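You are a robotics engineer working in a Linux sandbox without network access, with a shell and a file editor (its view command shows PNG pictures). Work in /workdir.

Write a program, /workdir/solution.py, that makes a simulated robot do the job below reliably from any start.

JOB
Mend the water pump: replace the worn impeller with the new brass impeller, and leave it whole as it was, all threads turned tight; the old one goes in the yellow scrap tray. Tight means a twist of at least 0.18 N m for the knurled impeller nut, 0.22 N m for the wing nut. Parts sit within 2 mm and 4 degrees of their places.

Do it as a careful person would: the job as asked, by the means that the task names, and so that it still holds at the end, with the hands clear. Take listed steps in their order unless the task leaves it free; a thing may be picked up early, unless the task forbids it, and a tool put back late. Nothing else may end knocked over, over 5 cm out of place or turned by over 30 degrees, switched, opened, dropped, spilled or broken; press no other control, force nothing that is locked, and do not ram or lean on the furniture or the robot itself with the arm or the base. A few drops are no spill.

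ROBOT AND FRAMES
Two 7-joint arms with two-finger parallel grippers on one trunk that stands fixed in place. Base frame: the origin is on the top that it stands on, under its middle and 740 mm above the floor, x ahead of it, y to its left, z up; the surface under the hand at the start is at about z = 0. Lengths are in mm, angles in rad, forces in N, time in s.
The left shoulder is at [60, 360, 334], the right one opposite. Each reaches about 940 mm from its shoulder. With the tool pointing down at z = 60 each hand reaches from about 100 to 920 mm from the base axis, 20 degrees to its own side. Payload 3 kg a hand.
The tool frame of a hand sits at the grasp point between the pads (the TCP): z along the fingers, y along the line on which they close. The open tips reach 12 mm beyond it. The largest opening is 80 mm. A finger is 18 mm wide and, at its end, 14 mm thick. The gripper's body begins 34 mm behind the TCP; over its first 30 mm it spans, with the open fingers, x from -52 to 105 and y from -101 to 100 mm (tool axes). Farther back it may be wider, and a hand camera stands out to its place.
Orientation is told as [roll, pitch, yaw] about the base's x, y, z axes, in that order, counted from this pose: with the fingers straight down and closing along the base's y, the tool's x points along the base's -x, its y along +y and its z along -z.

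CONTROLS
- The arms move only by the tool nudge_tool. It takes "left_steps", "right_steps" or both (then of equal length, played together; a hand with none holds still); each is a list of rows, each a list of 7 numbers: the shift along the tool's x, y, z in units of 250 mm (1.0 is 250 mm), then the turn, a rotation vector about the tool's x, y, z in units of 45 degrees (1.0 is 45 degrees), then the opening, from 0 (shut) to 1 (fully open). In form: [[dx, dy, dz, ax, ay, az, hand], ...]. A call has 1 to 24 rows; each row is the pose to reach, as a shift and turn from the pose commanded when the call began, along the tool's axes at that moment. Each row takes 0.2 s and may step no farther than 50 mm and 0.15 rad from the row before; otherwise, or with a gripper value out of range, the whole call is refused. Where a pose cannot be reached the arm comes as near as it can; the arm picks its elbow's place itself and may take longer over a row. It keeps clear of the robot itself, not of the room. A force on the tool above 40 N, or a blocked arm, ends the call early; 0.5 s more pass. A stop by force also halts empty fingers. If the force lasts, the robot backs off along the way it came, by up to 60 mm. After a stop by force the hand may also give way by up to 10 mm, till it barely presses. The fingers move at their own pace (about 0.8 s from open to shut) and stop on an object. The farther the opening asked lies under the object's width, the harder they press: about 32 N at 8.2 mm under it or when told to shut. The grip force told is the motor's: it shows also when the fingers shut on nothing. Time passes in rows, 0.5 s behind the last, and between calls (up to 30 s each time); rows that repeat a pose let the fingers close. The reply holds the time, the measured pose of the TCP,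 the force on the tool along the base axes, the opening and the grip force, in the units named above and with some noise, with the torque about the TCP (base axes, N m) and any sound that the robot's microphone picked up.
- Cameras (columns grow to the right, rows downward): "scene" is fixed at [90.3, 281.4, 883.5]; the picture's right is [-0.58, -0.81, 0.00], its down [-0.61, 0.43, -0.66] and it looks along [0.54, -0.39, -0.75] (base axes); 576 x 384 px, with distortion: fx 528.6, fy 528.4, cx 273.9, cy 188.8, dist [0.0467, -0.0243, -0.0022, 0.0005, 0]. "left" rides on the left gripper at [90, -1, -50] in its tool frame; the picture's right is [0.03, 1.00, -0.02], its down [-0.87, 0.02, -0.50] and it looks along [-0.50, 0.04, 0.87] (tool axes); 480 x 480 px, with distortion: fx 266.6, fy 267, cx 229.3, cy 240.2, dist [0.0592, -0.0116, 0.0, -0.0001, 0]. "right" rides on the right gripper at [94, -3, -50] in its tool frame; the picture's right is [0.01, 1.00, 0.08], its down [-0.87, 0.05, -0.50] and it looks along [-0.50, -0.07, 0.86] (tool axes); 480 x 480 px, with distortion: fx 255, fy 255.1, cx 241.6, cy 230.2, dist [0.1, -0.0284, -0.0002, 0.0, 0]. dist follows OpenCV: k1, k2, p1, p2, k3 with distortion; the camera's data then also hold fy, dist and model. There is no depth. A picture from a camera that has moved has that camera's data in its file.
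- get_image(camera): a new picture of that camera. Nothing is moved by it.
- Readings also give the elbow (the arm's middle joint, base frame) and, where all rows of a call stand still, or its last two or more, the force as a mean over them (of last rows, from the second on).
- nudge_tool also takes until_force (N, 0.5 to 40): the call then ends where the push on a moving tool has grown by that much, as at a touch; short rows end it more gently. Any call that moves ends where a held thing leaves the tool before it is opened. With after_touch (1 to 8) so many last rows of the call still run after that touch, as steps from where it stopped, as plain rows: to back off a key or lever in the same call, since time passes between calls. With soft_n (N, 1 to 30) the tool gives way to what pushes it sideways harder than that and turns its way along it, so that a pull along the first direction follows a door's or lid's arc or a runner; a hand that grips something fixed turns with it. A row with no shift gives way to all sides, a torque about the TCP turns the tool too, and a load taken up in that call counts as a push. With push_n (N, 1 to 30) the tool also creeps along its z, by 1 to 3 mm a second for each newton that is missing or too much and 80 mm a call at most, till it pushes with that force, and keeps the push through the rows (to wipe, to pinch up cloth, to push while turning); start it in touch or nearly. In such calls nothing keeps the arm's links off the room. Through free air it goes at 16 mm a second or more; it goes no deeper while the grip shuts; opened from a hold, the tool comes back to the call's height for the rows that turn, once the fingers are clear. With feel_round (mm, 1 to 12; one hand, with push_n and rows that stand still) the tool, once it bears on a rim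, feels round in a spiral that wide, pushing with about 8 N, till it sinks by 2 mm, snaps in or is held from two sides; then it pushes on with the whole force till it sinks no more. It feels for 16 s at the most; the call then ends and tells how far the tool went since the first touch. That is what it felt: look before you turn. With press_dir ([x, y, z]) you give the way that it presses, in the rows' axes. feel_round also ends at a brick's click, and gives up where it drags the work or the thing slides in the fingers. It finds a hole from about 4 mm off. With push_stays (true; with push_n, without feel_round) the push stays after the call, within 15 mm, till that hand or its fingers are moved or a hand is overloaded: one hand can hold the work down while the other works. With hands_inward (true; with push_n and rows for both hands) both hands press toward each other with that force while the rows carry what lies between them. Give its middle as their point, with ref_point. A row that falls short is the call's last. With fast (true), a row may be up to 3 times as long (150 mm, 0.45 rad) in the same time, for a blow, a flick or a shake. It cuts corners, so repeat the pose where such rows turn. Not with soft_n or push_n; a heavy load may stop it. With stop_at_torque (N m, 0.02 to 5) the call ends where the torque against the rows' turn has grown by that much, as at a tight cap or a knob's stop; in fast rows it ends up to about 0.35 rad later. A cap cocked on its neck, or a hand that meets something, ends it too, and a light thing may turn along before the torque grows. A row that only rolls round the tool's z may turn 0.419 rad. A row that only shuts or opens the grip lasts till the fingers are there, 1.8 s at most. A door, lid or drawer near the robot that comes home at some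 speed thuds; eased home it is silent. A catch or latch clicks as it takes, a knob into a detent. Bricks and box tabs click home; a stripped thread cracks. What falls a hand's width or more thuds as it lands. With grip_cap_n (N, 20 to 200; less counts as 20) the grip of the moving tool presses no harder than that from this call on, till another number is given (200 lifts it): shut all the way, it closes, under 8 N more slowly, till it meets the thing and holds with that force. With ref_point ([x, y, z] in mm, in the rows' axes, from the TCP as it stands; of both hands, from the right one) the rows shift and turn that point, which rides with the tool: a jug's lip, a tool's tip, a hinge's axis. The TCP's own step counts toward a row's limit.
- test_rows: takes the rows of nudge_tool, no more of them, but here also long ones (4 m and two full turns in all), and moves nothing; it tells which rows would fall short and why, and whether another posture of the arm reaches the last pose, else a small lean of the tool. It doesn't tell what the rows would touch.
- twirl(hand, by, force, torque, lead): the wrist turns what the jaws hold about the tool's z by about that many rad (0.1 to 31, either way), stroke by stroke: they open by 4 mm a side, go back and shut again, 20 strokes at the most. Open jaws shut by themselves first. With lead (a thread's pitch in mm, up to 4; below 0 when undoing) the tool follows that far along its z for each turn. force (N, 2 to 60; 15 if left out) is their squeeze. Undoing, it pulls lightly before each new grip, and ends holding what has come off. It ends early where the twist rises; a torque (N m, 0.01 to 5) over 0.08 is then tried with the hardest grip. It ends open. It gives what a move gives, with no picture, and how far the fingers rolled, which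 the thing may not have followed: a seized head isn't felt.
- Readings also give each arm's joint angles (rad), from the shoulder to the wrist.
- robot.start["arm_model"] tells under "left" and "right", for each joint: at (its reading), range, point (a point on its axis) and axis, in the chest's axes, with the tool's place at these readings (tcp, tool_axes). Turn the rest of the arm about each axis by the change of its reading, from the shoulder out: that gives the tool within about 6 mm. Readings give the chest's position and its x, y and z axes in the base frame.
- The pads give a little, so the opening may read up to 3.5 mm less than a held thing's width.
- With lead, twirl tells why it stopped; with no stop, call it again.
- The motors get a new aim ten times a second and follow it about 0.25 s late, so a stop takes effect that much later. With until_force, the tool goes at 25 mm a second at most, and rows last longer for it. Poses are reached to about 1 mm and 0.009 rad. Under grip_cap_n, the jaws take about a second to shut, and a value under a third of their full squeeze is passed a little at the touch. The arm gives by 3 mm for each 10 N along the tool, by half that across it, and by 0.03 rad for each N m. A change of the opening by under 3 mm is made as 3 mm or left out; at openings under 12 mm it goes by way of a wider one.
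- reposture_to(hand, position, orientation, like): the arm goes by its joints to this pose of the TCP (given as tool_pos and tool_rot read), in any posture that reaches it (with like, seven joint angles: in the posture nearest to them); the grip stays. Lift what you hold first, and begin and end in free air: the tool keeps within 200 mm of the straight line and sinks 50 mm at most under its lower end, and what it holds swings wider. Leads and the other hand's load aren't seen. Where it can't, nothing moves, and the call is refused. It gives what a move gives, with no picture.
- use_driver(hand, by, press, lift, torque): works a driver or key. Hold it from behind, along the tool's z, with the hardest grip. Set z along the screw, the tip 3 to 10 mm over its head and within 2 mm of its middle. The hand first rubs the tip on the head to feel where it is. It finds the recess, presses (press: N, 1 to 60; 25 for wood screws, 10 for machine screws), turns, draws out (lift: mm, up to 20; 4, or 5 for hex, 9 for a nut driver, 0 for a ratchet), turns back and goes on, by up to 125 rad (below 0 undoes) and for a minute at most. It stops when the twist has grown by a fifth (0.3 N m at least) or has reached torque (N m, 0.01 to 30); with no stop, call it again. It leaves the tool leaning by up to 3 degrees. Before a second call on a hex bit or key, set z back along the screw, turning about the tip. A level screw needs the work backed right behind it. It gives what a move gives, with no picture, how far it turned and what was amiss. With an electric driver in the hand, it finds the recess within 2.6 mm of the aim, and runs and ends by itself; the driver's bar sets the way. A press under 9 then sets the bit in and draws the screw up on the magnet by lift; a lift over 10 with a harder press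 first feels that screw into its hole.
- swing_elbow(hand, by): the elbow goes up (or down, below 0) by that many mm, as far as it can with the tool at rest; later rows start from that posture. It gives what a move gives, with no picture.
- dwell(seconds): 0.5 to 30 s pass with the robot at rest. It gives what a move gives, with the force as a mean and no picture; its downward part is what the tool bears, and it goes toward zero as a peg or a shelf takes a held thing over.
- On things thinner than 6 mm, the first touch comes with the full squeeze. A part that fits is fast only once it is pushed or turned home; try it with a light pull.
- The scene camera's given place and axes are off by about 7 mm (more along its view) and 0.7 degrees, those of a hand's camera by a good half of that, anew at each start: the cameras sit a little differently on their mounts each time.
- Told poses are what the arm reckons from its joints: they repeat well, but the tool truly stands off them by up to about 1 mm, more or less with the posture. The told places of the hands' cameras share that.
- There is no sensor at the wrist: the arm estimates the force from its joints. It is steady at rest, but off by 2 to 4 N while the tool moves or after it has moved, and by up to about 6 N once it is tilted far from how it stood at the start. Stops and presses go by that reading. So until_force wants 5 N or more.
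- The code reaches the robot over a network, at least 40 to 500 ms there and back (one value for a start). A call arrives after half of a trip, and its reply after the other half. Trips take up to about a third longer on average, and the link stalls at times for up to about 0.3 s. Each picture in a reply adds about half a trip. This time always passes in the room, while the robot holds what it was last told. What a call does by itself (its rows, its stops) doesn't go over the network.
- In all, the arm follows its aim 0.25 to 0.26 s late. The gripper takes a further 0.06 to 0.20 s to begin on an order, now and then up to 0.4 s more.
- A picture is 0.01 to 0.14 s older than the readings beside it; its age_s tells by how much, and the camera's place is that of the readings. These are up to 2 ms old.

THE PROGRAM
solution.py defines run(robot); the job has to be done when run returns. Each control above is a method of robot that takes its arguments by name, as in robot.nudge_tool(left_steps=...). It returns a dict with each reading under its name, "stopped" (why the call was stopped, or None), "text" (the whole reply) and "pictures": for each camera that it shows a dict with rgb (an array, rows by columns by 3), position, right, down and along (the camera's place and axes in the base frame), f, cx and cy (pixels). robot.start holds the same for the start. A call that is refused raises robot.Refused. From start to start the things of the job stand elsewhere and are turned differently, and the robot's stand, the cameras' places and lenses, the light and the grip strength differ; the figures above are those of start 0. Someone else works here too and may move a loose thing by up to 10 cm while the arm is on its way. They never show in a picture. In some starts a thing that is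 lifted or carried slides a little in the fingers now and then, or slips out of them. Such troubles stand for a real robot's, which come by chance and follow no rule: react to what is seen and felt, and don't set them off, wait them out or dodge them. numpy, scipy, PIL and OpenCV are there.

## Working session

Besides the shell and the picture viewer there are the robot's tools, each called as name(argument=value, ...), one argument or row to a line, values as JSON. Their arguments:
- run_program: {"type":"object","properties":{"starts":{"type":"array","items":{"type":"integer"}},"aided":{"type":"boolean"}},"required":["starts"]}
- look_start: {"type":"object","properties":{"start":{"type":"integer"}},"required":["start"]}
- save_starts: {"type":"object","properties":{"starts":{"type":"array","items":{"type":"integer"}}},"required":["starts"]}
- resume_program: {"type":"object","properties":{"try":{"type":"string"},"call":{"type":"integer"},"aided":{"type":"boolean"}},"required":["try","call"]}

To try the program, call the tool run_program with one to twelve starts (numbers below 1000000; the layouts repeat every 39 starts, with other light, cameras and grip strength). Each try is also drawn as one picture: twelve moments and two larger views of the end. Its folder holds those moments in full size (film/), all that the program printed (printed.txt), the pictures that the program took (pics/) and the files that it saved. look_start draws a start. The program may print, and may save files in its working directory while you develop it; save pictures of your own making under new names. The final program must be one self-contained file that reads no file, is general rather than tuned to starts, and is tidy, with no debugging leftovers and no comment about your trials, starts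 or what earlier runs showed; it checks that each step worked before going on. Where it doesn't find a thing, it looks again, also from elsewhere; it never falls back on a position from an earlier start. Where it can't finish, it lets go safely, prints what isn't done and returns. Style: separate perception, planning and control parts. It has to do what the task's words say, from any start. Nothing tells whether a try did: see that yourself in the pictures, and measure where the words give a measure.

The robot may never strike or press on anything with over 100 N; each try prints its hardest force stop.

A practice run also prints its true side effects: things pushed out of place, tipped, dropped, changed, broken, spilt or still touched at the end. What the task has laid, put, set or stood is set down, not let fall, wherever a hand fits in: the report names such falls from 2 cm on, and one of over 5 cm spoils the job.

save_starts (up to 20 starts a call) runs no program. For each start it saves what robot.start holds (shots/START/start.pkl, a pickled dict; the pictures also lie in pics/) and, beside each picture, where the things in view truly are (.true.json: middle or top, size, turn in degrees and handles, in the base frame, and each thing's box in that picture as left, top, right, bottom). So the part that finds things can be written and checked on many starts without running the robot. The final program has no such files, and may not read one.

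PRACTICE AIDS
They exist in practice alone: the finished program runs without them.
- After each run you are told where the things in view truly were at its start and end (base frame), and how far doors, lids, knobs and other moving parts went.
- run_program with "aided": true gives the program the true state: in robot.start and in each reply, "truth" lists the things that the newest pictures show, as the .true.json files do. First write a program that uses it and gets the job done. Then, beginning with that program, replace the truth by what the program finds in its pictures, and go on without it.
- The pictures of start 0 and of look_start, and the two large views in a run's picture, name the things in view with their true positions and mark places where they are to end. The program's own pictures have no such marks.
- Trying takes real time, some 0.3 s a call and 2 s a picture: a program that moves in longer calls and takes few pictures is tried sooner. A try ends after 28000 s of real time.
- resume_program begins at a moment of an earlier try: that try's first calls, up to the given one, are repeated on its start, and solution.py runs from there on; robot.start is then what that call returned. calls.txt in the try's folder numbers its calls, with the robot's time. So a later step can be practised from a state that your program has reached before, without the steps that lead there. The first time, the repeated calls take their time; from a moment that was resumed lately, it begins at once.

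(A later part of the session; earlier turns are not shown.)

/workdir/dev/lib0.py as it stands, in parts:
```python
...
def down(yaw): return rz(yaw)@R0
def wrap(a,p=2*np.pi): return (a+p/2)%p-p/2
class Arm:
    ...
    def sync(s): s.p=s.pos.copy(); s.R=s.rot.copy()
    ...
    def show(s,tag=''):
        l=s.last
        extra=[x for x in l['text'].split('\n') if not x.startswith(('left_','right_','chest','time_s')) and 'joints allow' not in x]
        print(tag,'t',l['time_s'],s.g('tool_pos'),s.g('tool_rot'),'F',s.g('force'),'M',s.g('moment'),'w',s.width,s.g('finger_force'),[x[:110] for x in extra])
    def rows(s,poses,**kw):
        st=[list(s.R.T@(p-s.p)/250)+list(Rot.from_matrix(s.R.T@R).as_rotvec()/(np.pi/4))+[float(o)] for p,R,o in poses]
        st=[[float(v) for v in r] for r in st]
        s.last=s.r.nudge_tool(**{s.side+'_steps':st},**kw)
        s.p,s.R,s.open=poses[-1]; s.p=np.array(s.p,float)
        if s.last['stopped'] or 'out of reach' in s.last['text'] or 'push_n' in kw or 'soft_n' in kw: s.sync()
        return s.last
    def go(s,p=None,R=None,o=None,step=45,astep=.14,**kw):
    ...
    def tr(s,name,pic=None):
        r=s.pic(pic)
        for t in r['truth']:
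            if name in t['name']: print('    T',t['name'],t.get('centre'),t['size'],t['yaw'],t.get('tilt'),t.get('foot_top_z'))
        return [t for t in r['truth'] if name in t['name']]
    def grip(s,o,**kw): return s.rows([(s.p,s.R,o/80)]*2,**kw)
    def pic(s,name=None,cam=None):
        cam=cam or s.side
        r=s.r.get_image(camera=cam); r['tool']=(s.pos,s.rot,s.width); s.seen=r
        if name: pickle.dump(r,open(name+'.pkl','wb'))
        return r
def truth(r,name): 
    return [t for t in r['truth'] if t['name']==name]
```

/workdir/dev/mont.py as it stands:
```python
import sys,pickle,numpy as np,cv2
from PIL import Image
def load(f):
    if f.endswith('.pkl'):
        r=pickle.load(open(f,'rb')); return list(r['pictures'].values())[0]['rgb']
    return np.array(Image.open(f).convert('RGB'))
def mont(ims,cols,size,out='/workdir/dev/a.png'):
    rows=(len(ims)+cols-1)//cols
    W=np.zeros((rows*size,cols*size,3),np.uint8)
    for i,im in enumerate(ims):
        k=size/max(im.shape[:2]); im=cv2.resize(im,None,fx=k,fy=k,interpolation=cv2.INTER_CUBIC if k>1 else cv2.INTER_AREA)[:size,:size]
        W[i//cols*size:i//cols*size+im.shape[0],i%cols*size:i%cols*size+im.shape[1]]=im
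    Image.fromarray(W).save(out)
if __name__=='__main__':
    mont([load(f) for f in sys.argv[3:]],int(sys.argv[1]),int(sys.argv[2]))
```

resume_program(
  try="runs/006_start0",
  call=44,
  aided=true,
)

```text
start 0: the program ran to its end; ended at 264 s after 65 calls; force stops 0; side effects: wp wing1 is still touched; picture: runs/008_start0/film.png
truly, at the start (base frame, mm): new brass impeller middle [545.0, 60.0, 13.0], turned 98.0 degrees; pump inlet cover middle [705.0, -5.0, 158.0], turned -170.0 degrees; knurled impeller nut middle [705.0, -5.0, 158.0], turned -170.0 degrees; wing nut middle [770.0, 6.0, 154.0], turned -170.0 degrees; wing nut middle [639.0, -17.0, 154.0], turned -170.0 degrees; pan top [431.0, -86.0, 4.0], turned -154.0 degrees; leaflet middle [700.0, -284.0, 142.0], turned -169.0 degrees; yellow scrap tray middle [431.0, -86.0, 15.0], turned -154.0 degrees
truly, at the end (base frame, mm): new brass impeller middle [545.0, 60.0, 13.0], turned 98.0 degrees; pump inlet cover middle [705.0, -5.0, 158.0], turned -170.0 degrees; wing nut middle [639.0, -17.0, 154.0], turned -84.0 degrees; pan top [431.0, -86.0, 4.0], turned -154.0 degrees; yellow scrap tray middle [431.0, -86.0, 15.0], turned -154.0 degrees; leaflet middle [700.0, -284.0, 142.0], turned -169.0 degrees
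 2.646] F [1.0, 0.4, -2.2] M [0.06, -0.03, -0.17] w 36.1 32.0 ['stopped in row 7 (left hand): the torque grew by the amount asked; the commanded pose is now the measured one']
      [([639.0, -17.0, 154.0], -117.0, 0)]
more t 249.3 [638.9, -16.1, 168.3] [0.0, 0.0, 2.574] F [2.9, -3.2, -2.0] M [0.1, -0.02, 0.17] w 36.1 32.0 []
      [([639.0, -17.0, 154.0], -120.0, 0)]
more t 250.3 [638.9, -16.0, 168.4] [0.0, 0.0, 2.498] F [-0.9, -0.8, 0.6] M [0.09, -0.15, 0.29] w 36.1 31.4 []
      [([639.0, -17.0, 154.0], -123.0, 0)]
more t 251.2 [638.9, -16.0, 168.5] [-0.002, 0.0, 2.416] F [0.0, 0.3, -0.6] M [-0.05, -0.05, 0.1] w 35.9 31.3 []
      [([639.0, -17.0, 154.0], -123.0, 0)]
more t 252.2 [638.9, -16.0, 168.5] [-0.002, 0.0, 2.332] F [-0.3, -0.5, -0.7] M [0.11, -0.06, 0.04] w 35.7 31.2 []
      [([639.0, -17.0, 154.0], -123.0, 0)]
more t 253.2 [638.9, -15.9, 168.5] [-0.002, 0.0, 2.25] F [-0.2, -1.7, -0.3] M [0.16, -0.13, -0.21] w 35.3 29.1 []
      [([639.0, -17.0, 154.0], -123.0, 0)]
more t 254.2 [639.1, -16.2, 168.4] [-0.004, 0.0, 2.164] F [-0.3, -1.4, 0.4] M [0.27, -0.17, -0.24] w 34.4 26.2 []
      [([639.0, -17.0, 154.0], -123.0, 0)]
more t 255.7 [639.2, -16.2, 168.5] [0.0, -0.008, 2.079] F [0.6, 1.2, -0.1] M [-0.1, 0.01, -0.23] w 33.2 29.3 []
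      [([639.0, -17.0, 154.0], -123.0, 0)]
more t 257.1 [639.0, -15.7, 168.2] [-0.003, -0.009, 2.002] F [-1.4, 1.8, 0.3] M [0.14, -0.17, -0.12] w 6.7 32.3 ['stopped in row 1 (left hand): the held thing left the tool; the commanded pose is now the measured one']
      [([639.0, -17.0, 154.0], -71.0, 0)]
more t 258.1 [639.0, -15.7, 168.2] [-0.002, -0.007, 1.927] F [0.9, 0.2, -0.3] M [0.2, 0.07, 0.14] w 6.9 32.5 []
      [([639.0, -17.0, 154.0], -71.0, 0)]
more t 259.1 [639.1, -15.4, 168.1] [0.0, -0.006, 1.85] F [0.0, -0.8, -2.7] M [0.18, 0.09, -0.03] w 6.9 32.0 []
      [([639.0, -17.0, 154.0], -71.0, 0)]
more t 260.1 [639.1, -15.4, 168.1] [-0.002, -0.005, 1.767] F [0.5, 1.0, -1.7] M [-0.01, 0.1, 0.08] w 6.9 32.1 []
      [([639.0, -17.0, 154.0], -71.0, 0)]
more t 261.0 [639.1, -15.2, 168.1] [-0.005, -0.009, 1.684] F [-0.6, 2.4, -1.8] M [-0.14, 0.0, 0.01] w 6.9 32.0 []
      [([639.0, -17.0, 154.0], -74.0, 0)]
more t 262.0 [639.2, -14.9, 168.5] [-0.004, -0.011, 1.601] F [-1.2, -0.9, -1.0] M [0.31, -0.13, -0.14] w 6.9 32.8 []
      [([639.0, -17.0, 154.0], -79.0, 0)]
more t 263.0 [639.3, -14.6, 168.6] [-0.005, -0.014, 1.524] F [1.4, 1.9, -0.1] M [0.04, -0.03, -0.07] w 6.7 31.8 []
      [([639.0, -17.0, 154.0], -84.0, 0)]
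```

```bash
cd /workdir; d=$(ls -d runs/* | tail -1); cut -c1-230 $d/printed.txt | head -56
```

```text
ok 0.05
ok 0.2
ok 1
3 row 1 steps farther than a row can; nothing moved
(1, 0) t 134.4 [640.1, -16.1, 184.8] [0.002, 0.002, -1.391] F [-1.6, -1.3, -0.9] M [0.28, -0.11, -0.07] w 36.1 31.7 ['stopped in row 1 (left hand): the force on the tool changed by as much as was asked; the commanded pose now li']
      [([640.0, -17.0, 171.0], -171.0, 1)]
      [([640.0, -17.0, 178.0], -171.0, 1)]
(0, 1) t 137.6 [639.3, -15.9, 180.9] [0.003, 0.002, -1.391] F [0.2, -0.7, 0.3] M [0.16, 0.06, 0.05] w 36.1 32.0 []
      [([639.0, -16.0, 167.0], -171.0, 1)]
      [([639.0, -16.0, 178.0], -171.0, 1)]
(2, 0) t 140.9 [641.3, -17.1, 186.0] [0.002, 0.002, -1.391] F [-0.4, 0.1, 0.5] M [0.08, -0.03, 0.03] w 36.1 32.2 ['stopped in row 1 (left hand): the force on the tool changed by as much as was asked; the commanded pose now li']
      [([641.0, -18.0, 172.0], -171.0, 2)]
      [([641.0, -18.0, 178.0], -171.0, 2)]
(0, -2) t 144.3 [639.5, -17.9, 184.3] [0.002, 0.002, -1.391] F [0.5, -0.1, -1.5] M [0.18, -0.03, 0.06] w 36.1 32.0 ['stopped in row 1 (left hand): the force on the tool changed by as much as was asked; the commanded pose now li']
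      [([639.0, -18.0, 171.0], -171.0, 4)]
      [([639.0, -18.0, 178.0], -171.0, 4)]
(3, 0) t 147.7 [642.4, -16.6, 185.9] [0.002, 0.002, -1.391] F [-1.2, -1.8, 0.0] M [0.27, -0.23, 0.09] w 36.1 32.2 ['stopped in row 1 (left hand): the force on the tool changed by as much as was asked; the commanded pose now li']
      [([642.0, -17.0, 172.0], -171.0, 4)]
      [([642.0, -17.0, 178.0], -171.0, 4)]
on t 151.4 [639.0, -16.2, 176.1] [0.002, 0.002, -1.391] F [-0.2, -0.8, 0.2] M [0.17, 0.0, 0.1] w 36.1 32.2 ['stopped in row 1 (left hand): the force on the tool changed by as much as was asked; the commanded pose now li']
      [([639.0, -17.0, 162.0], -171.0, 0)]
turn t 154.8 [639.2, -16.6, 175.6] [0.002, 0.0, 1.75] F [-1.2, -1.1, -3.3] M [0.15, -0.15, -0.1] w 36.1 31.8 []
      [([639.0, -17.0, 162.0], 9.0, 0)]
turn t 161.6 [639.1, -16.2, 175.1] [0.004, 0.004, 1.738] F [-0.8, -1.7, -1.3] M [0.1, -0.35, -0.08] w 36.1 32.0 []
      [([639.0, -17.0, 161.0], -172.0, 0)]
turn t 168.3 [639.2, -15.6, 175.0] [0.0, 0.0, 1.735] F [-1.9, 2.9, -1.6] M [0.03, -0.18, -0.08] w 36.1 32.0 []
      [([639.0, -17.0, 160.0], 8.0, 0)]
turn t 175.0 [639.4, -16.2, 174.3] [0.002, -0.003, 1.731] F [-4.4, 1.6, -0.6] M [0.08, -0.15, -0.03] w 36.1 31.4 []
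      [([639.0, -17.0, 160.0], -173.0, 0)]
turn t 182.7 [639.2, -15.7, 173.6] [0.002, 0.005, 1.735] F [-2.8, 1.9, -0.1] M [0.31, 0.0, 0.04] w 36.1 32.3 []
      [([639.0, -17.0, 159.0], 7.0, 0)]
turn t 189.5 [639.3, -16.0, 173.0] [0.0, 0.0, 1.733] F [-2.3, 1.8, -1.2] M [0.1, 0.02, -0.12] w 36.1 31.3 []
      [([639.0, -17.0, 159.0], -174.0, 0)]
turn t 195.8 [639.4, -16.3, 172.3] [0.0, 0.0, 1.74] F [-0.1, -2.7, -1.7] M [0.37, 0.03, -0.02] w 36.1 31.7 []
      [([639.0, -17.0, 158.0], 6.0, 0)]
turn t 204.4 [639.3, -16.2, 171.1] [0.002, 0.003, 1.74] F [1.6, -1.0, -1.6] M [0.07, 0.14, -0.1] w 36.1 32.2 []
      [([639.0, -17.0, 157.0], -174.0, 0)]
turn t 212.7 [639.3, -17.2, 172.1] [-0.002, 0.003, 1.736] F [-2.0, 0.6, 2.0] M [0.1, -0.09, -0.13] w 36.1 31.8 []
      [([639.0, -17.0, 157.0], 12.0, 0)]
turn t 219.7 [639.3, -15.9, 170.1] [0.0, 0.0, 1.733] F [-3.0, 1.8, -1.7] M [0.06, -0.04, -0.1] w 36.1 31.5 []
      [([639.0, -17.0, 156.0], -168.0, 0)]
turn t 226.4 [639.3, -15.7, 170.1] [-0.002, 0.0, 1.739] F [-4.2, 2.1, -1.0] M [0.15, -0.06, -0.04] w 36.1 31.6 []
      [([639.0, -17.0, 156.0], 11.0, 0)]
turn t 233.5 [639.3, -15.7, 169.1] [0.0, -0.002, 1.735] F [-3.7, 2.6, 0.0] M [0.11, -0.07, -0.07] w 36.1 31.8 []
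      [([639.0, -17.0, 155.0], -169.0, 0)]
turn t 240.3 [639.2, -15.9, 168.6] [0.001, 0.0, 1.734] F [-4.9, 2.5, -2.2] M [0.06, -0.29, -0.08] w 36.1 32.0 []
      [([639.0, -17.0, 155.0], 10.0, 0)]
turn t 247.9 [639.4, -16.4, 168.3] [-0.003, -0.006, 2.646] F [1.0, 0.4, -2.2] M [0.06, -0.03, -0.17] w 36.1 32.0 ['stopped in row 7 (left hand): the torque grew by the amount asked; the commanded pose is now the measured one']
      [([639.0, -17.0, 154.0], -117.0, 0)]
more t 249.3 [638.9, -16.1, 168.3] [0.0, 0.0, 2.574] F [2.9, -3.2, -2.0] M [0.1, -0.02, 0.17] w 36.1 32.0 []
      [([639.0, -17.0, 154.0], -120.0, 0)]
more t 250.3 [638.9, -16.0, 168.4] [0.0, 0.0, 2.498] F [-0.9, -0.8, 0.6] M [0.09, -0.15, 0.29] w 36.1 31.4 []
      [([639.0, -17.0, 154.0], -123.0, 0)]
more t 251.2 [638.9, -16.0, 168.5] [-0.002, 0.0, 2.416] F [0.0, 0.3, -0.6] M [-0.05, -0.05, 0.1] w 35.9 31.3 []
      [([639.0, -17.0, 154.0], -123.0, 0)]
more t 252.2 [638.9, -16.0, 168.5] [-0.002, 0.0, 2.332] F [-0.3, -0.5, -0.7] M [0.11, -0.06, 0.04] w 35.7 31.2 []
```

```bash
cd /workdir; cat >> dev/lib0.py <<'E'
def shoulder(side): return np.array([60,360 if side=='left' else -360,334.])
def bearing(side,p): d=np.array(p)-shoulder(side); return np.arctan2(d[1],d[0])
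def lean(side,p,lim=713):
    d=np.array(p)-shoulder(side); h=np.hypot(d[0],d[1]); b=bearing(side,p)
    for th in np.arange(0,.6,.005):
        if np.hypot(h-207*np.sin(th)-88*np.cos(th),d[2]+207*np.cos(th)-88*np.sin(th))<=lim: break
    return Rot.from_rotvec(th*np.array([np.sin(b),-np.cos(b),0])).as_matrix()
def near(A,name,p):
    ts=truth(A.last,name)
    if not ts: return None
    t=min(ts,key=lambda t:np.linalg.norm(np.array(t['centre'])-p)); return t
def T(A,name,p=None):
    t=near(A,name,A.pos if p is None else p); return t and (t['centre'],t['yaw'],t['tilt'])
E
cat dev/lib0.py - > solution.py <<'E'
def run(robot):
    c=truth(robot.start,'pump inlet cover')[0]; P=np.array(c['centre']); s=c['size'][0]/156
    z0=truth(robot.start,'new brass impeller')[0]['foot_top_z'][0]
    side='left'
    A=Arm(robot,side); B=Arm(robot,'right'); B.go([350,-330,480])
    py=np.radians(c['yaw']+180); u=np.array([np.cos(py),np.sin(py),0]); v=np.array([-u[1],u[0],0])
    Ws=sorted(truth(robot.start,'wing nut'),key=lambda t:-t['centre'][0])
    for j,W in enumerate(Ws):
        p=P+u*66.5*s*(1-2*j); p[2]=W['foot_top_z'][1]
        L=lean(side,p+[0,0,30]); b=bearing(side,p); print('lean',np.linalg.norm(Rot.from_matrix(L).as_rotvec()))
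        D=lambda y:L@down(y)
        g=20*s/80; play=np.radians(42); mid=b-.785
        y=mid+wrap(np.radians(W['yaw'])-mid+.5,np.pi)-.5
        A.go(p+[0,0,60],D(y),o=20*s); A.show('above'); A.pic(); A.go(p+[0,0,5],D(y),until_force=8); A.show('in')
        hi=mid+1.8; lo=hi-np.pi-.4
        z=5
        for k in range(15):
            n=int(np.ceil((hi-y)/.41))
            R=[(p+[0,0,z],D(y+(hi-y)*i/n),g) for i in range(1,n+1)]
            z+=.6*s
            R+=[(p+[0,0,z+10],D(hi-.14),g)]
            if k<14:
                R+=[(p+[0,0,z+10],D(hi-.14+(lo-hi+.14)*i/9),g) for i in range(1,10)]
                R+=[(p+[0,0,z],D(lo),g)]
            y=lo
            A.rows(R,**({'until_force':12} if k==3 else {})); print(k,A.last['time_s'],A.g('force'),A.last['stopped'],T(A,'wing nut',p))
        yw=hi-play-np.pi/2
        yw=mid+wrap(np.radians(near(A,'wing nut',p)['yaw'])+np.pi/2-mid,np.pi)
        print('expected',wrap(hi-play-np.pi/2-yw,np.pi))
        A.go(p+[0,0,z+10],D(yw),o=37*s+6); A.grip(37*s+6); z=8*s+3; A.go(p+[0,0,z],D(yw),until_force=8); A.grip(0); A.show('grip'); A.pic('w%d'%j)
        A.go(p+[0,0,z+3]); A.show('pull');  print(T(A,'wing nut'))
        A.go(R=D(yw+.5)); A.show('pull turn');  print(T(A,'wing nut'))
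        A.go(p+[0,0,z+25]); A.show('up');  print(T(A,'wing nut')); A.pic('x%d'%j)
        q=P+v*(150)+u*(-20+50*j); q[2]=A.p[2]
        A.go(q); q[2]=z0+19*s+3+8; A.go(q); A.go(q-[0,0,12],until_force=6); A.show('down'); A.grip(37*s+10); A.go(A.p+[0,0,40]); A.pic('y%d'%j); print(T(A,'wing nut'))
        A.go([A.p[0],A.p[1],260])
    top=c['foot_top_z'][1]; p=np.array([P[0],P[1],top])
    A.go(p+[0,0,50],down(py),o=70); A.pic('z0'); A.go(p+[0,0,-6],until_force=8); A.show(); A.grip(0); A.show('cover'); A.pic('z1')
    A.go(p+[0,0,0]); A.show(); A.go(p+[0,0,45],step=10); A.show(); print(T(A,'pump inlet cover')); A.pic('z2')
E
```

```text
(no output)
```

run_program(
  starts=[0,8],
  aided=true,
)

```text
start 0: the program ran to its end; ended at 216 s after 78 calls; force stops 0; side effects: wp cover is still touched; picture: runs/009_start0/film.png
truly, at the start (base frame, mm): new brass impeller middle [545.0, 60.0, 13.0], turned 98.0 degrees; pump inlet cover middle [705.0, -5.0, 158.0], turned -170.0 degrees; knurled impeller nut middle [705.0, -5.0, 158.0], turned -170.0 degrees; wing nut middle [770.0, 6.0, 154.0], turned -170.0 degrees; wing nut middle [639.0, -17.0, 154.0], turned -170.0 degrees; pan top [431.0, -86.0, 4.0], turned -154.0 degrees; leaflet middle [700.0, -284.0, 142.0], turned -169.0 degrees; yellow scrap tray middle [431.0, -86.0, 15.0], turned -154.0 degrees
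truly, at the end (base frame, mm): new brass impeller middle [545.0, 60.0, 13.0], turned 98.0 degrees; pump inlet cover middle [705.0, -5.0, 208.0], turned -170.0 degrees; knurled impeller nut middle [705.0, -5.0, 158.0], turned -170.0 degrees; wing nut middle [652.0, 137.0, 9.0], turned 20.0 degrees; wing nut middle [707.0, 148.0, 9.0], turned 11.0 degrees; worn impeller middle [705.0, -5.0, 135.0], turned -170.0 degrees; pan top [431.0, -86.0, 4.0], turned -154.0 degrees; leaflet middle [700.0, -284.0, 142.0], turned -169.0 degrees; yellow scrap tray middle [431.0, -86.0, 15.0], turned -154.0 degrees
.2, 223.9] [-0.005, 0.0, -2.97] F [-0.1, -1.9, -0.7] M [0.22, 0.06, -0.13] w 20.2 0.1 []
in t 112.2 [639.8, -16.7, 169.2] [-0.005, 0.0, -2.965] F [-0.3, 0.7, -0.9] M [0.04, -0.15, -0.02] w 20.2 0.1 []
0 117.0 [0.4, 0.1, -2.1] None ([639.0, -17.0, 155.0], -17.0, 0)
1 121.9 [-0.8, 0.1, 1.0] None ([639.0, -17.0, 155.0], 163.0, 0)
2 126.7 [0.5, 1.5, 0.0] None ([639.0, -17.0, 156.0], -17.0, 0)
3 131.9 [-1.1, -1.3, 0.9] None ([639.0, -17.0, 156.0], 164.0, 0)
4 136.7 [0.0, -0.4, -1.5] None ([639.0, -17.0, 157.0], -17.0, 0)
5 141.5 [0.9, 0.1, -1.2] None ([639.0, -17.0, 158.0], 163.0, 0)
6 146.3 [0.6, -1.8, -2.6] None ([639.0, -17.0, 158.0], -17.0, 0)
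7 151.2 [-0.2, -0.6, -1.2] None ([639.0, -17.0, 159.0], 162.0, 0)
8 155.9 [-0.4, 0.1, -0.7] None ([639.0, -17.0, 159.0], -18.0, 0)
9 160.7 [0.2, 0.3, -0.7] None ([639.0, -17.0, 160.0], 163.0, 0)
10 165.5 [1.1, -2.1, -2.4] None ([639.0, -17.0, 161.0], -17.0, 0)
11 170.3 [2.0, 0.2, -0.2] None ([639.0, -17.0, 161.0], 163.0, 0)
12 175.0 [-1.1, -1.3, 0.5] None ([639.0, -17.0, 162.0], -18.0, 0)
13 179.8 [0.6, 0.7, -0.9] None ([639.0, -16.0, 162.0], 163.0, 0)
14 182.6 [-0.2, -1.4, -2.2] None ([639.0, -17.0, 162.0], -18.0, 0)
expected 0.019908426106918675
grip t 190.4 [639.3, -16.6, 175.2] [0.0, -0.002, -1.882] F [-0.1, 0.2, -1.1] M [0.05, -0.12, -0.12] w 36.1 32.8 []
pull t 191.8 [639.1, -16.5, 177.5] [0.0, -0.002, -1.883] F [-0.5, 0.9, -1.4] M [-0.01, -0.09, -0.18] w 36.1 31.3 []
([639.0, -16.0, 164.0], -18.0, 0)
pull turn t 193.5 [639.2, -16.0, 177.4] [0.002, 0.0, -1.382] F [-2.1, -1.0, -1.4] M [0.08, -0.25, -0.1] w 36.1 31.9 []
([639.0, -16.0, 164.0], 11.0, 0)
up t 194.5 [639.5, -16.2, 200.0] [0.002, 0.0, -1.384] F [0.1, 0.7, -2.3] M [0.02, -0.06, -0.2] w 36.1 31.9 []
([639.0, -16.0, 187.0], 11.0, 1)
down t 199.5 [707.9, 148.5, 22.3] [0.002, 0.0, -1.384] F [-0.2, -0.4, 1.5] M [0.12, 0.04, -0.1] w 36.1 31.9 ['stopped in row 1 (left hand): the force on the tool changed by as much as was asked; the commanded pose now li']
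([707.0, 148.0, 9.0], 11.0, 0)
 t 210.7 [705.8, -5.0, 175.1] [-0.001, 0.002, 0.175] F [-2.3, -0.9, -2.3] M [0.14, -0.29, 0.0] w 70.1 0.2 []
cover t 212.8 [705.8, -5.0, 175.2] [-0.001, 0.002, 0.175] F [-2.6, -0.9, -2.2] M [0.13, -0.32, -0.02] w 46.0 31.6 []
 t 214.1 [705.4, -5.0, 178.7] [0.0, 0.004, 0.175] F [-0.3, -0.3, -7.6] M [-0.01, -0.08, -0.18] w 46.0 31.8 []
 t 215.9 [705.7, -5.0, 225.5] [-0.001, 0.002, 0.175] F [-1.0, -0.6, -7.2] M [0.02, -0.05, -0.1] w 46.2 32.3 []
([705.0, -5.0, 208.0], -170.0, 0)

start 8: the program ran to its end; ended at 214 s after 77 calls; force stops 0; side effects: wp cover is still touched; picture: runs/009_start8/film.png
truly, at the start (base frame, mm): new brass impeller middle [471.0, 48.0, 11.0], turned -100.0 degrees; pump inlet cover middle [739.0, -4.0, 169.0], turned -170.0 degrees; knurled impeller nut middle [739.0, -4.0, 170.0], turned -100.0 degrees; wing nut middle [811.0, 9.0, 166.0], turned 138.0 degrees; wing nut middle [667.0, -17.0, 167.0], turned 91.0 degrees; pan top [552.0, -94.0, 0.0], turned -176.0 degrees; yellow scrap tray middle [552.0, -94.0, 12.0], turned -176.0 degrees
truly, at the end (base frame, mm): new brass impeller middle [471.0, 48.0, 11.0], turned -100.0 degrees; pump inlet cover middle [739.0, -4.0, 220.0], turned -170.0 degrees; knurled impeller nut middle [739.0, -4.0, 170.0], turned -100.0 degrees; wing nut middle [711.0, 122.0, 4.0], turned -98.0 degrees; wing nut middle [743.0, 148.0, 7.0], turned -166.0 degrees; worn impeller middle [739.0, -4.0, 144.0], turned -170.0 degrees; pan top [552.0, -94.0, 0.0], turned -176.0 degrees; leaflet middle [793.0, -279.0, 137.0], turned -171.0 degrees; yellow scrap tray middle [552.0, -94.0, 12.0], turned -176.0 degrees
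[667.7, -16.2, 238.3] [0.002, -0.003, -1.548] F [-1.0, 2.1, -0.9] M [-0.22, -0.01, 0.1] w 21.3 0.1 []
in t 108.3 [667.9, -16.9, 183.0] [0.002, -0.003, -1.548] F [-0.6, 1.7, 0.4] M [-0.17, 0.02, 0.13] w 21.3 0.1 []
0 112.5 [-0.3, -0.5, 1.3] None ([667.0, -17.0, 167.0], 167.0, 0)
1 117.4 [-2.2, 0.4, 1.2] None ([667.0, -17.0, 168.0], -14.0, 0)
2 122.2 [-1.9, 0.9, 2.3] None ([667.0, -17.0, 168.0], 169.0, 0)
3 127.4 [-1.1, 0.8, 0.9] None ([667.0, -17.0, 169.0], -12.0, 0)
4 132.2 [-0.9, 1.3, 1.4] None ([667.0, -17.0, 170.0], 169.0, 0)
5 137.0 [-1.6, 0.4, 0.8] None ([667.0, -17.0, 170.0], -11.0, 0)
6 141.8 [-0.6, 0.1, 1.4] None ([667.0, -17.0, 171.0], 169.0, 0)
7 146.6 [0.6, 0.6, 0.8] None ([667.0, -17.0, 172.0], -14.0, 0)
8 151.4 [-1.3, 0.9, 1.8] None ([667.0, -17.0, 172.0], 164.0, 0)
9 156.3 [-0.7, 1.5, 0.0] None ([667.0, -17.0, 172.0], -16.0, 0)
10 161.1 [-1.6, 0.6, 1.5] None ([667.0, -17.0, 172.0], 164.0, 0)
11 165.9 [-1.2, 1.6, 0.4] None ([668.0, -17.0, 172.0], -17.0, 0)
12 170.7 [-0.3, 1.1, 0.8] None ([667.0, -17.0, 172.0], 164.0, 0)
13 175.4 [-0.3, -0.3, 0.2] None ([667.0, -17.0, 172.0], -16.0, 0)
14 178.2 [0.1, 0.9, -0.9] None ([667.0, -17.0, 172.0], 167.0, 0)
expected -0.04596461844376165
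grip t 186.6 [667.6, -16.6, 190.5] [0.002, -0.002, -1.791] F [-1.3, 1.0, 0.3] M [-0.11, -0.1, 0.13] w 38.6 32.3 []
pull t 187.9 [667.2, -16.5, 193.5] [0.002, -0.002, -1.791] F [-1.7, 1.0, -1.1] M [-0.07, -0.15, 0.1] w 38.6 32.5 []
([667.0, -17.0, 175.0], 166.0, 0)
pull turn t 189.5 [667.3, -16.4, 193.5] [0.0, -0.005, -1.297] F [-2.5, 0.9, -1.0] M [-0.12, -0.12, 0.15] w 38.6 32.8 []
([668.0, -17.0, 175.0], -166.0, 0)
up t 190.5 [667.5, -16.2, 214.9] [-0.002, -0.003, -1.297] F [-1.0, 0.0, 0.1] M [-0.03, 0.0, 0.12] w 38.6 32.8 []
([668.0, -17.0, 197.0], -166.0, 0)
down t 196.5 [742.0, 148.9, 24.6] [0.002, -0.004, -1.291] F [-0.8, 0.1, 0.9] M [0.14, -0.04, 0.14] w 38.7 32.8 ['stopped in row 1 (left hand): the force on the tool changed by as much as was asked; the commanded pose now li']
([743.0, 148.0, 7.0], -166.0, 0)
 t 208.3 [739.1, -3.8, 188.7] [0.002, 0.0, 0.173] F [0.3, 0.2, 1.5] M [0.03, 0.16, 0.14] w 69.8 0.1 []
cover t 210.4 [739.1, -3.8, 188.9] [0.002, 0.0, 0.173] F [-1.1, 1.8, 0.9] M [-0.36, 0.06, 0.08] w 49.9 33.3 []
 t 211.8 [738.6, -3.7, 191.8] [0.002, 0.002, 0.173] F [0.0, 0.0, -6.5] M [0.09, 0.12, 0.13] w 49.9 33.2 []
 t 213.7 [738.6, -3.8, 239.3] [0.002, 0.0, 0.173] F [-0.7, 0.9, -6.9] M [-0.03, -0.21, 0.04] w 49.9 33.0 []
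([739.0, -4.0, 220.0], -170.0, 0)
```

```bash
cd /workdir; for d in $(ls -d runs/* | tail -2); do cut -c1-200 $d/printed.txt | head -29; done
```

```text
lean 0.0
above t 8.0 [770.7, 6.7, 224.7] [0.002, -0.002, -2.969] F [-0.6, -0.2, -0.8] M [-0.07, -0.1, 0.03] w 20.2 0.0 []
in t 11.4 [770.6, 6.7, 169.4] [0.002, -0.002, -2.965] F [1.1, -0.4, -0.4] M [0.03, -0.01, -0.01] w 20.2 0.2 []
0 16.2 [-1.4, 1.4, 1.3] None ([770.0, 6.0, 155.0], 4.0, 0)
1 20.9 [2.1, -1.1, 0.6] None ([770.0, 6.0, 155.0], 169.0, 0)
2 25.7 [-0.6, -1.1, -0.9] None ([770.0, 6.0, 156.0], -11.0, 0)
3 30.9 [-0.2, 0.4, 0.3] None ([770.0, 6.0, 156.0], 170.0, 0)
4 35.7 [-0.5, 0.1, -0.4] None ([770.0, 6.0, 157.0], -12.0, 0)
5 40.5 [-0.1, 0.9, -1.5] None ([770.0, 6.0, 158.0], 168.0, 0)
6 45.2 [0.4, 1.2, 0.2] None ([770.0, 6.0, 158.0], -11.0, 0)
7 50.0 [-0.5, -0.4, -1.2] None ([770.0, 6.0, 159.0], 168.0, 0)
8 54.8 [0.8, 0.7, -2.2] None ([770.0, 6.0, 159.0], -12.0, 0)
9 59.6 [1.3, -0.3, -2.0] None ([770.0, 6.0, 160.0], 169.0, 0)
10 64.3 [0.4, 0.5, -0.2] None ([770.0, 6.0, 161.0], -11.0, 0)
11 69.1 [0.2, -1.2, -0.8] None ([770.0, 6.0, 161.0], 168.0, 0)
12 73.9 [0.7, -0.4, -0.7] None ([770.0, 6.0, 162.0], -11.0, 0)
13 78.7 [0.4, 0.9, -0.1] None ([770.0, 6.0, 162.0], 170.0, 0)
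14 81.5 [-1.2, -0.3, -3.0] None ([770.0, 6.0, 162.0], -10.0, 0)
expected -0.005132650643203007
grip t 90.0 [770.3, 6.2, 175.0] [0.003, -0.002, -1.744] F [-0.7, 0.8, -0.6] M [-0.01, -0.1, -0.06] w 36.1 31.9 []
pull t 91.4 [770.1, 6.1, 178.0] [0.003, -0.002, -1.744] F [0.9, 1.6, -2.4] M [-0.08, 0.09, -0.23] w 36.1 31.7 []
([770.0, 6.0, 165.0], -11.0, 0)
pull turn t 92.9 [770.3, 6.2, 178.4] [0.002, -0.004, -1.246] F [0.8, 1.3, -2.2] M [-0.13, 0.06, -0.11] w 36.1 32.2 []
([770.0, 6.0, 166.0], 18.0, 0)
up t 94.1 [770.4, 6.8, 201.0] [0.0, -0.002, -1.248] F [-0.6, -1.4, -2.5] M [0.16, -0.12, -0.11] w 36.1 31.7 []
([770.0, 7.0, 188.0], 18.0, 1)
down t 100.7 [659.7, 138.6, 21.9] [0.0, -0.002, -1.248] F [-1.2, -0.2, -1.0] M [0.1, -0.11, -0.01] w 36.1 32.2 ['stopped in row 1 (left hand): the force on the tool changed by as much as was asked; th
([659.0, 139.0, 9.0], 18.0, 0)
lean 0.0
lean 0.155
above t 4.7 [810.2, 8.9, 236.6] [0.045, -0.147, -0.735] F [-0.8, 1.1, 0.4] M [-0.09, 0.0, 0.08] w 21.3 0.2 []
in t 8.1 [810.4, 8.6, 180.9] [0.045, -0.147, -0.735] F [-1.1, 0.2, 0.7] M [0.05, -0.11, 0.26] w 21.3 0.0 []
0 12.0 [-0.7, 0.9, -0.2] None ([811.0, 9.0, 166.0], 171.0, 0)
1 16.8 [-1.1, -0.2, 2.0] None ([811.0, 9.0, 167.0], -11.0, 0)
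2 21.7 [-1.8, 1.2, 0.1] None ([811.0, 9.0, 167.0], 169.0, 0)
3 26.9 [-0.2, 1.2, 0.5] None ([811.0, 9.0, 168.0], -7.0, 0)
4 31.7 [-1.0, 1.5, 1.3] None ([811.0, 9.0, 168.0], 170.0, 0)
5 36.5 [-0.5, 0.8, 1.3] None ([811.0, 9.0, 169.0], -12.0, 0)
6 41.3 [-1.6, 0.2, 1.3] None ([811.0, 9.0, 170.0], 170.0, 0)
7 46.1 [-0.6, 0.5, -0.4] None ([811.0, 9.0, 170.0], -8.0, 0)
8 50.9 [-0.8, 1.3, 0.0] None ([811.0, 9.0, 171.0], 171.0, 0)
9 55.7 [-0.6, -0.3, 1.5] None ([811.0, 9.0, 172.0], -10.0, 0)
10 60.5 [-1.1, 1.2, 1.0] None ([811.0, 8.0, 172.0], 170.0, 0)
11 65.3 [0.2, 1.0, 0.5] None ([810.0, 8.0, 172.0], -8.0, 0)
12 70.1 [0.3, -0.2, 1.4] None ([810.0, 8.0, 172.0], 177.0, 0)
13 74.9 [-0.6, 0.2, 0.2] None ([811.0, 8.0, 172.0], -7.0, 0)
14 77.7 [-0.7, 1.6, -0.7] None ([810.0, 8.0, 172.0], 175.0, 0)
expected -0.06876037768558341
grip t 85.5 [809.0, 7.8, 187.3] [0.141, -0.051, -1.663] F [-10.6, 1.9, 2.4] M [0.08, -0.06, 0.22] w 39.4 33.4 []
pull t 87.0 [809.1, 7.9, 188.6] [0.141, -0.051, -1.663] F [-9.7, 1.0, -0.5] M [0.03, -0.14, 0.17] w 39.4 33.5 []
([811.0, 9.0, 174.0], 177.0, 0)
pull turn t 88.6 [810.2, 8.6, 190.1] [0.099, -0.112, -1.168] F [-5.0, 1.9, -0.7] M [0.01, -0.14, 0.08] w 39.4 33.8 []
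([811.0, 9.0, 175.0], -155.0, 4)
up t 89.7 [810.8, 7.9, 212.2] [0.101, -0.113, -1.17] F [-1.6, 0.3, 0.1] M [-0.02, -0.13, 0.11] w 39.4 32.9 []
([812.0, 8.0, 197.0], -155.0, 4)
down t 96.5 [693.9, 140.0, 22.3] [0.101, -0.113, -1.169] F [-1.0, 0.6, 1.4] M [0.0, -0.1, 0.06] w 39.4 33.1 ['stopped in row 1 (left hand): the force on the tool changed by as much as was asked; the c
([695.0, 140.0, 7.0], -155.0, 0)
lean 0.0
```

```bash
cd /workdir; tail -2 runs/009_start0/calls.txt; cat dev/lib0.py - > solution.py <<'E'
def run(robot):
    A=Arm(robot,'left'); A.open=0; s=1; z0=0
    P=np.array([704.8,-5.3,0]); py=np.radians(10); u=np.array([np.cos(py),np.sin(py),0]); v=np.array([-u[1],u[0],0])
    q=P+u*-290+v*130
    A.go(q+[0,0,230]); A.go(q+[0,0,50]); A.go(q+[0,0,30],until_force=10); A.show('cover down'); A.grip(70); A.go(q+[0,0,130]); A.pic('f0'); print(T(A,'pump inlet cover'))
    A.go(q+[0,0,250]); A.go(P+[0,0,250]); A.go(P+u*80+[0,0,210]); A.tr('impeller','f1'); A.go(P+[0,0,200],down(-1.4),o=36); A.pic('f2')
    A.go(P+[0,0,164],until_force=8); A.show('at nut')
    for i in range(3):
        A.last=robot.twirl(hand='left',by=-31,force=30,lead=-1.25); A.show('twirl'); A.sync(); print(T(A,'knurled impeller nut'))
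        if A.last['stopped'] or A.g('finger_force')>5: break
    A.open=0
    A.pic('f3'); A.go(A.p+[0,0,30]); A.show('up'); A.tr('impeller','f4')
    q=P+u*-150+v*0
    A.go(q+[0,0,200]); A.go(q+[0,0,30]); A.go(q+[0,0,10],until_force=6); A.show('nut down'); A.grip(40); A.go(q+[0,0,60]); A.tr('impeller nut','f5'); A.go(q+[0,0,200]); A.go(P+[0,0,200],o=30); A.pic('f6')
    A.go(P+[0,0,140],until_force=6); A.show('at hub'); A.go(A.p+[0,0,1]); A.grip(0); A.show('grip'); A.pic('f7'); A.go(A.p+[0,0,4]); A.show(); A.go(A.p+[0,0,50],step=8); A.show(); A.tr('worn','f8')
E
```

```text
77 215.9 s nudge_tool
78 216.2 s get_image
```

resume_program(
  try="runs/009_start0",
  call=77,
  aided=true,
)

```text
start 0: the program ran to its end; ended at 469 s after 35 calls; force stops 0; side effects: wp old is still touched; picture: runs/010_start0/film.png
truly, at the start (base frame, mm): new brass impeller middle [545.0, 60.0, 13.0], turned 98.0 degrees; pump inlet cover middle [705.0, -5.0, 158.0], turned -170.0 degrees; knurled impeller nut middle [705.0, -5.0, 158.0], turned -170.0 degrees; wing nut middle [770.0, 6.0, 154.0], turned -170.0 degrees; wing nut middle [639.0, -17.0, 154.0], turned -170.0 degrees; pan top [431.0, -86.0, 4.0], turned -154.0 degrees; leaflet middle [700.0, -284.0, 142.0], turned -169.0 degrees; yellow scrap tray middle [431.0, -86.0, 15.0], turned -154.0 degrees
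truly, at the end (base frame, mm): new brass impeller middle [545.0, 60.0, 13.0], turned 98.0 degrees; pump inlet cover middle [396.0, 72.0, 23.0], turned -170.0 degrees; knurled impeller nut middle [557.0, -33.0, 9.0], turned -10.0 degrees; wing nut middle [652.0, 137.0, 9.0], turned 20.0 degrees; wing nut middle [707.0, 148.0, 9.0], turned 11.0 degrees; worn impeller middle [704.0, -5.0, 189.0], turned -171.0 degrees; pan top [431.0, -86.0, 4.0], turned -154.0 degrees; leaflet middle [700.0, -284.0, 142.0], turned -169.0 degrees; yellow scrap tray middle [431.0, -86.0, 15.0], turned -154.0 degrees
6] M [-0.04, 0.09, -0.01] w 46.2 32.0 ['stopped in row 1 (left hand): the force on the tool changed by as much as was asked; the commanded pose now li']
([396.0, 72.0, 23.0], -170.0, 0)
    T new brass impeller [545.0, 60.0, 13.0] [81.0, 81.0, 26.0] 98.0 0 [0.0, 26.0]
    T knurled impeller nut [705.0, -5.0, 158.0] [24.0, 24.0, 19.0] -170.0 0 [148.0, 167.0]
    T worn impeller [705.0, -5.0, 135.0] [81.0, 81.0, 26.0] -170.0 0 [122.0, 148.0]
at nut t 238.6 [704.4, -6.8, 163.4] [0.003, 0.003, -1.4] F [-1.5, 0.3, 0.0] M [-0.01, -0.21, 0.0] w 36.1 0.1 []
twirl t 302.5 [705.0, -4.7, 166.8] [-0.004, 0.0, 1.578] F [0.9, 0.5, -2.1] M [0.11, -0.02, -0.21] w 35.7 0.1 ['fingers rolled: -15.533', 'strokes: 6']
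([705.0, -5.0, 161.0], 1.0, 0)
twirl t 374.3 [705.1, -4.7, 169.5] [0.007, -0.004, 1.403] F [0.4, -2.1, -0.4] M [0.27, -0.03, -0.16] w 35.7 0.1 ['fingers rolled: -15.533', 'strokes: 6']
([705.0, -5.0, 163.0], 171.0, 0)
twirl t 445.7 [705.4, -4.5, 176.7] [0.005, 0.003, 1.403] F [-1.3, -1.7, -4.4] M [0.22, -0.16, -0.11] w 22.7 32.1 ['fingers rolled: -15.708', 'strokes: 6', 'stopped: it has come off its thread and is still held']
([705.0, -5.0, 170.0], -10.0, 1)
up t 447.1 [705.0, -4.2, 207.2] [0.005, 0.003, 1.403] F [-0.5, -0.9, -3.2] M [0.23, -0.09, -0.12] w 22.7 31.5 []
    T new brass impeller [545.0, 60.0, 13.0] [81.0, 81.0, 26.0] 98.0 0 [0.0, 26.0]
    T knurled impeller nut [705.0, -5.0, 201.0] [24.0, 24.0, 19.0] -10.0 1 [191.0, 211.0]
    T worn impeller [705.0, -5.0, 135.0] [81.0, 81.0, 26.0] -170.0 0 [122.0, 148.0]
nut down t 452.6 [557.3, -32.1, 15.0] [0.005, 0.005, 1.403] F [-0.1, 0.2, -2.5] M [-0.03, -0.05, 0.0] w 22.7 31.8 ['stopped in row 1 (left hand): the force on the tool changed by as much as was asked; the commanded pose now li']
    T knurled impeller nut [557.0, -33.0, 9.0] [24.0, 24.0, 19.0] -10.0 0 [0.0, 18.0]
at hub t 462.5 [704.3, -4.6, 145.7] [0.003, 0.004, 1.403] F [-0.1, 0.7, -1.1] M [0.02, -0.04, -0.01] w 29.6 0.2 ['stopped in row 2 (left hand): the force on the tool changed by as much as was asked; the commanded pose now li']
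grip t 465.1 [704.8, -4.7, 146.8] [0.001, 0.005, 1.403] F [3.6, -0.8, -1.1] M [0.04, 0.04, -0.08] w 22.9 32.0 []
 t 466.4 [704.7, -4.6, 149.5] [0.005, 0.004, 1.403] F [1.0, -0.7, -5.3] M [0.01, -0.13, -0.14] w 22.9 32.1 []
 t 468.6 [704.3, -4.5, 200.5] [0.005, 0.004, 1.403] F [-0.2, -1.4, -4.2] M [0.26, -0.04, -0.17] w 22.9 31.6 []
    T worn impeller [704.0, -5.0, 189.0] [81.0, 81.0, 26.0] -171.0 0 [175.0, 202.0]
```

```bash
cd /workdir; d=$(ls -d runs/* | tail -1); cut -c1-330 $d/printed.txt | head -12; cd $d;  python3 ../../dev/mont.py 3 560 f?.pkl
```

```text
cover down t 223.0 [397.3, 73.1, 39.5] [0.0, 0.001, 0.176] F [1.1, 0.0, -3.6] M [-0.04, 0.09, -0.01] w 46.2 32.0 ['stopped in row 1 (left hand): the force on the tool changed by as much as was asked; the commanded pose now li']
([396.0, 72.0, 23.0], -170.0, 0)
    T new brass impeller [545.0, 60.0, 13.0] [81.0, 81.0, 26.0] 98.0 0 [0.0, 26.0]
    T knurled impeller nut [705.0, -5.0, 158.0] [24.0, 24.0, 19.0] -170.0 0 [148.0, 167.0]
    T worn impeller [705.0, -5.0, 135.0] [81.0, 81.0, 26.0] -170.0 0 [122.0, 148.0]
at nut t 238.6 [704.4, -6.8, 163.4] [0.003, 0.003, -1.4] F [-1.5, 0.3, 0.0] M [-0.01, -0.21, 0.0] w 36.1 0.1 []
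twirl t 302.5 [705.0, -4.7, 166.8] [-0.004, 0.0, 1.578] F [0.9, 0.5, -2.1] M [0.11, -0.02, -0.21] w 35.7 0.1 ['fingers rolled: -15.533', 'strokes: 6']
([705.0, -5.0, 161.0], 1.0, 0)
twirl t 374.3 [705.1, -4.7, 169.5] [0.007, -0.004, 1.403] F [0.4, -2.1, -0.4] M [0.27, -0.03, -0.16] w 35.7 0.1 ['fingers rolled: -15.533', 'strokes: 6']
([705.0, -5.0, 163.0], 171.0, 0)
twirl t 445.7 [705.4, -4.5, 176.7] [0.005, 0.003, 1.403] F [-1.3, -1.7, -4.4] M [0.22, -0.16, -0.11] w 22.7 32.1 ['fingers rolled: -15.708', 'strokes: 6', 'stopped: it has come off its thread and is still held']
([705.0, -5.0, 170.0], -10.0, 1)
```

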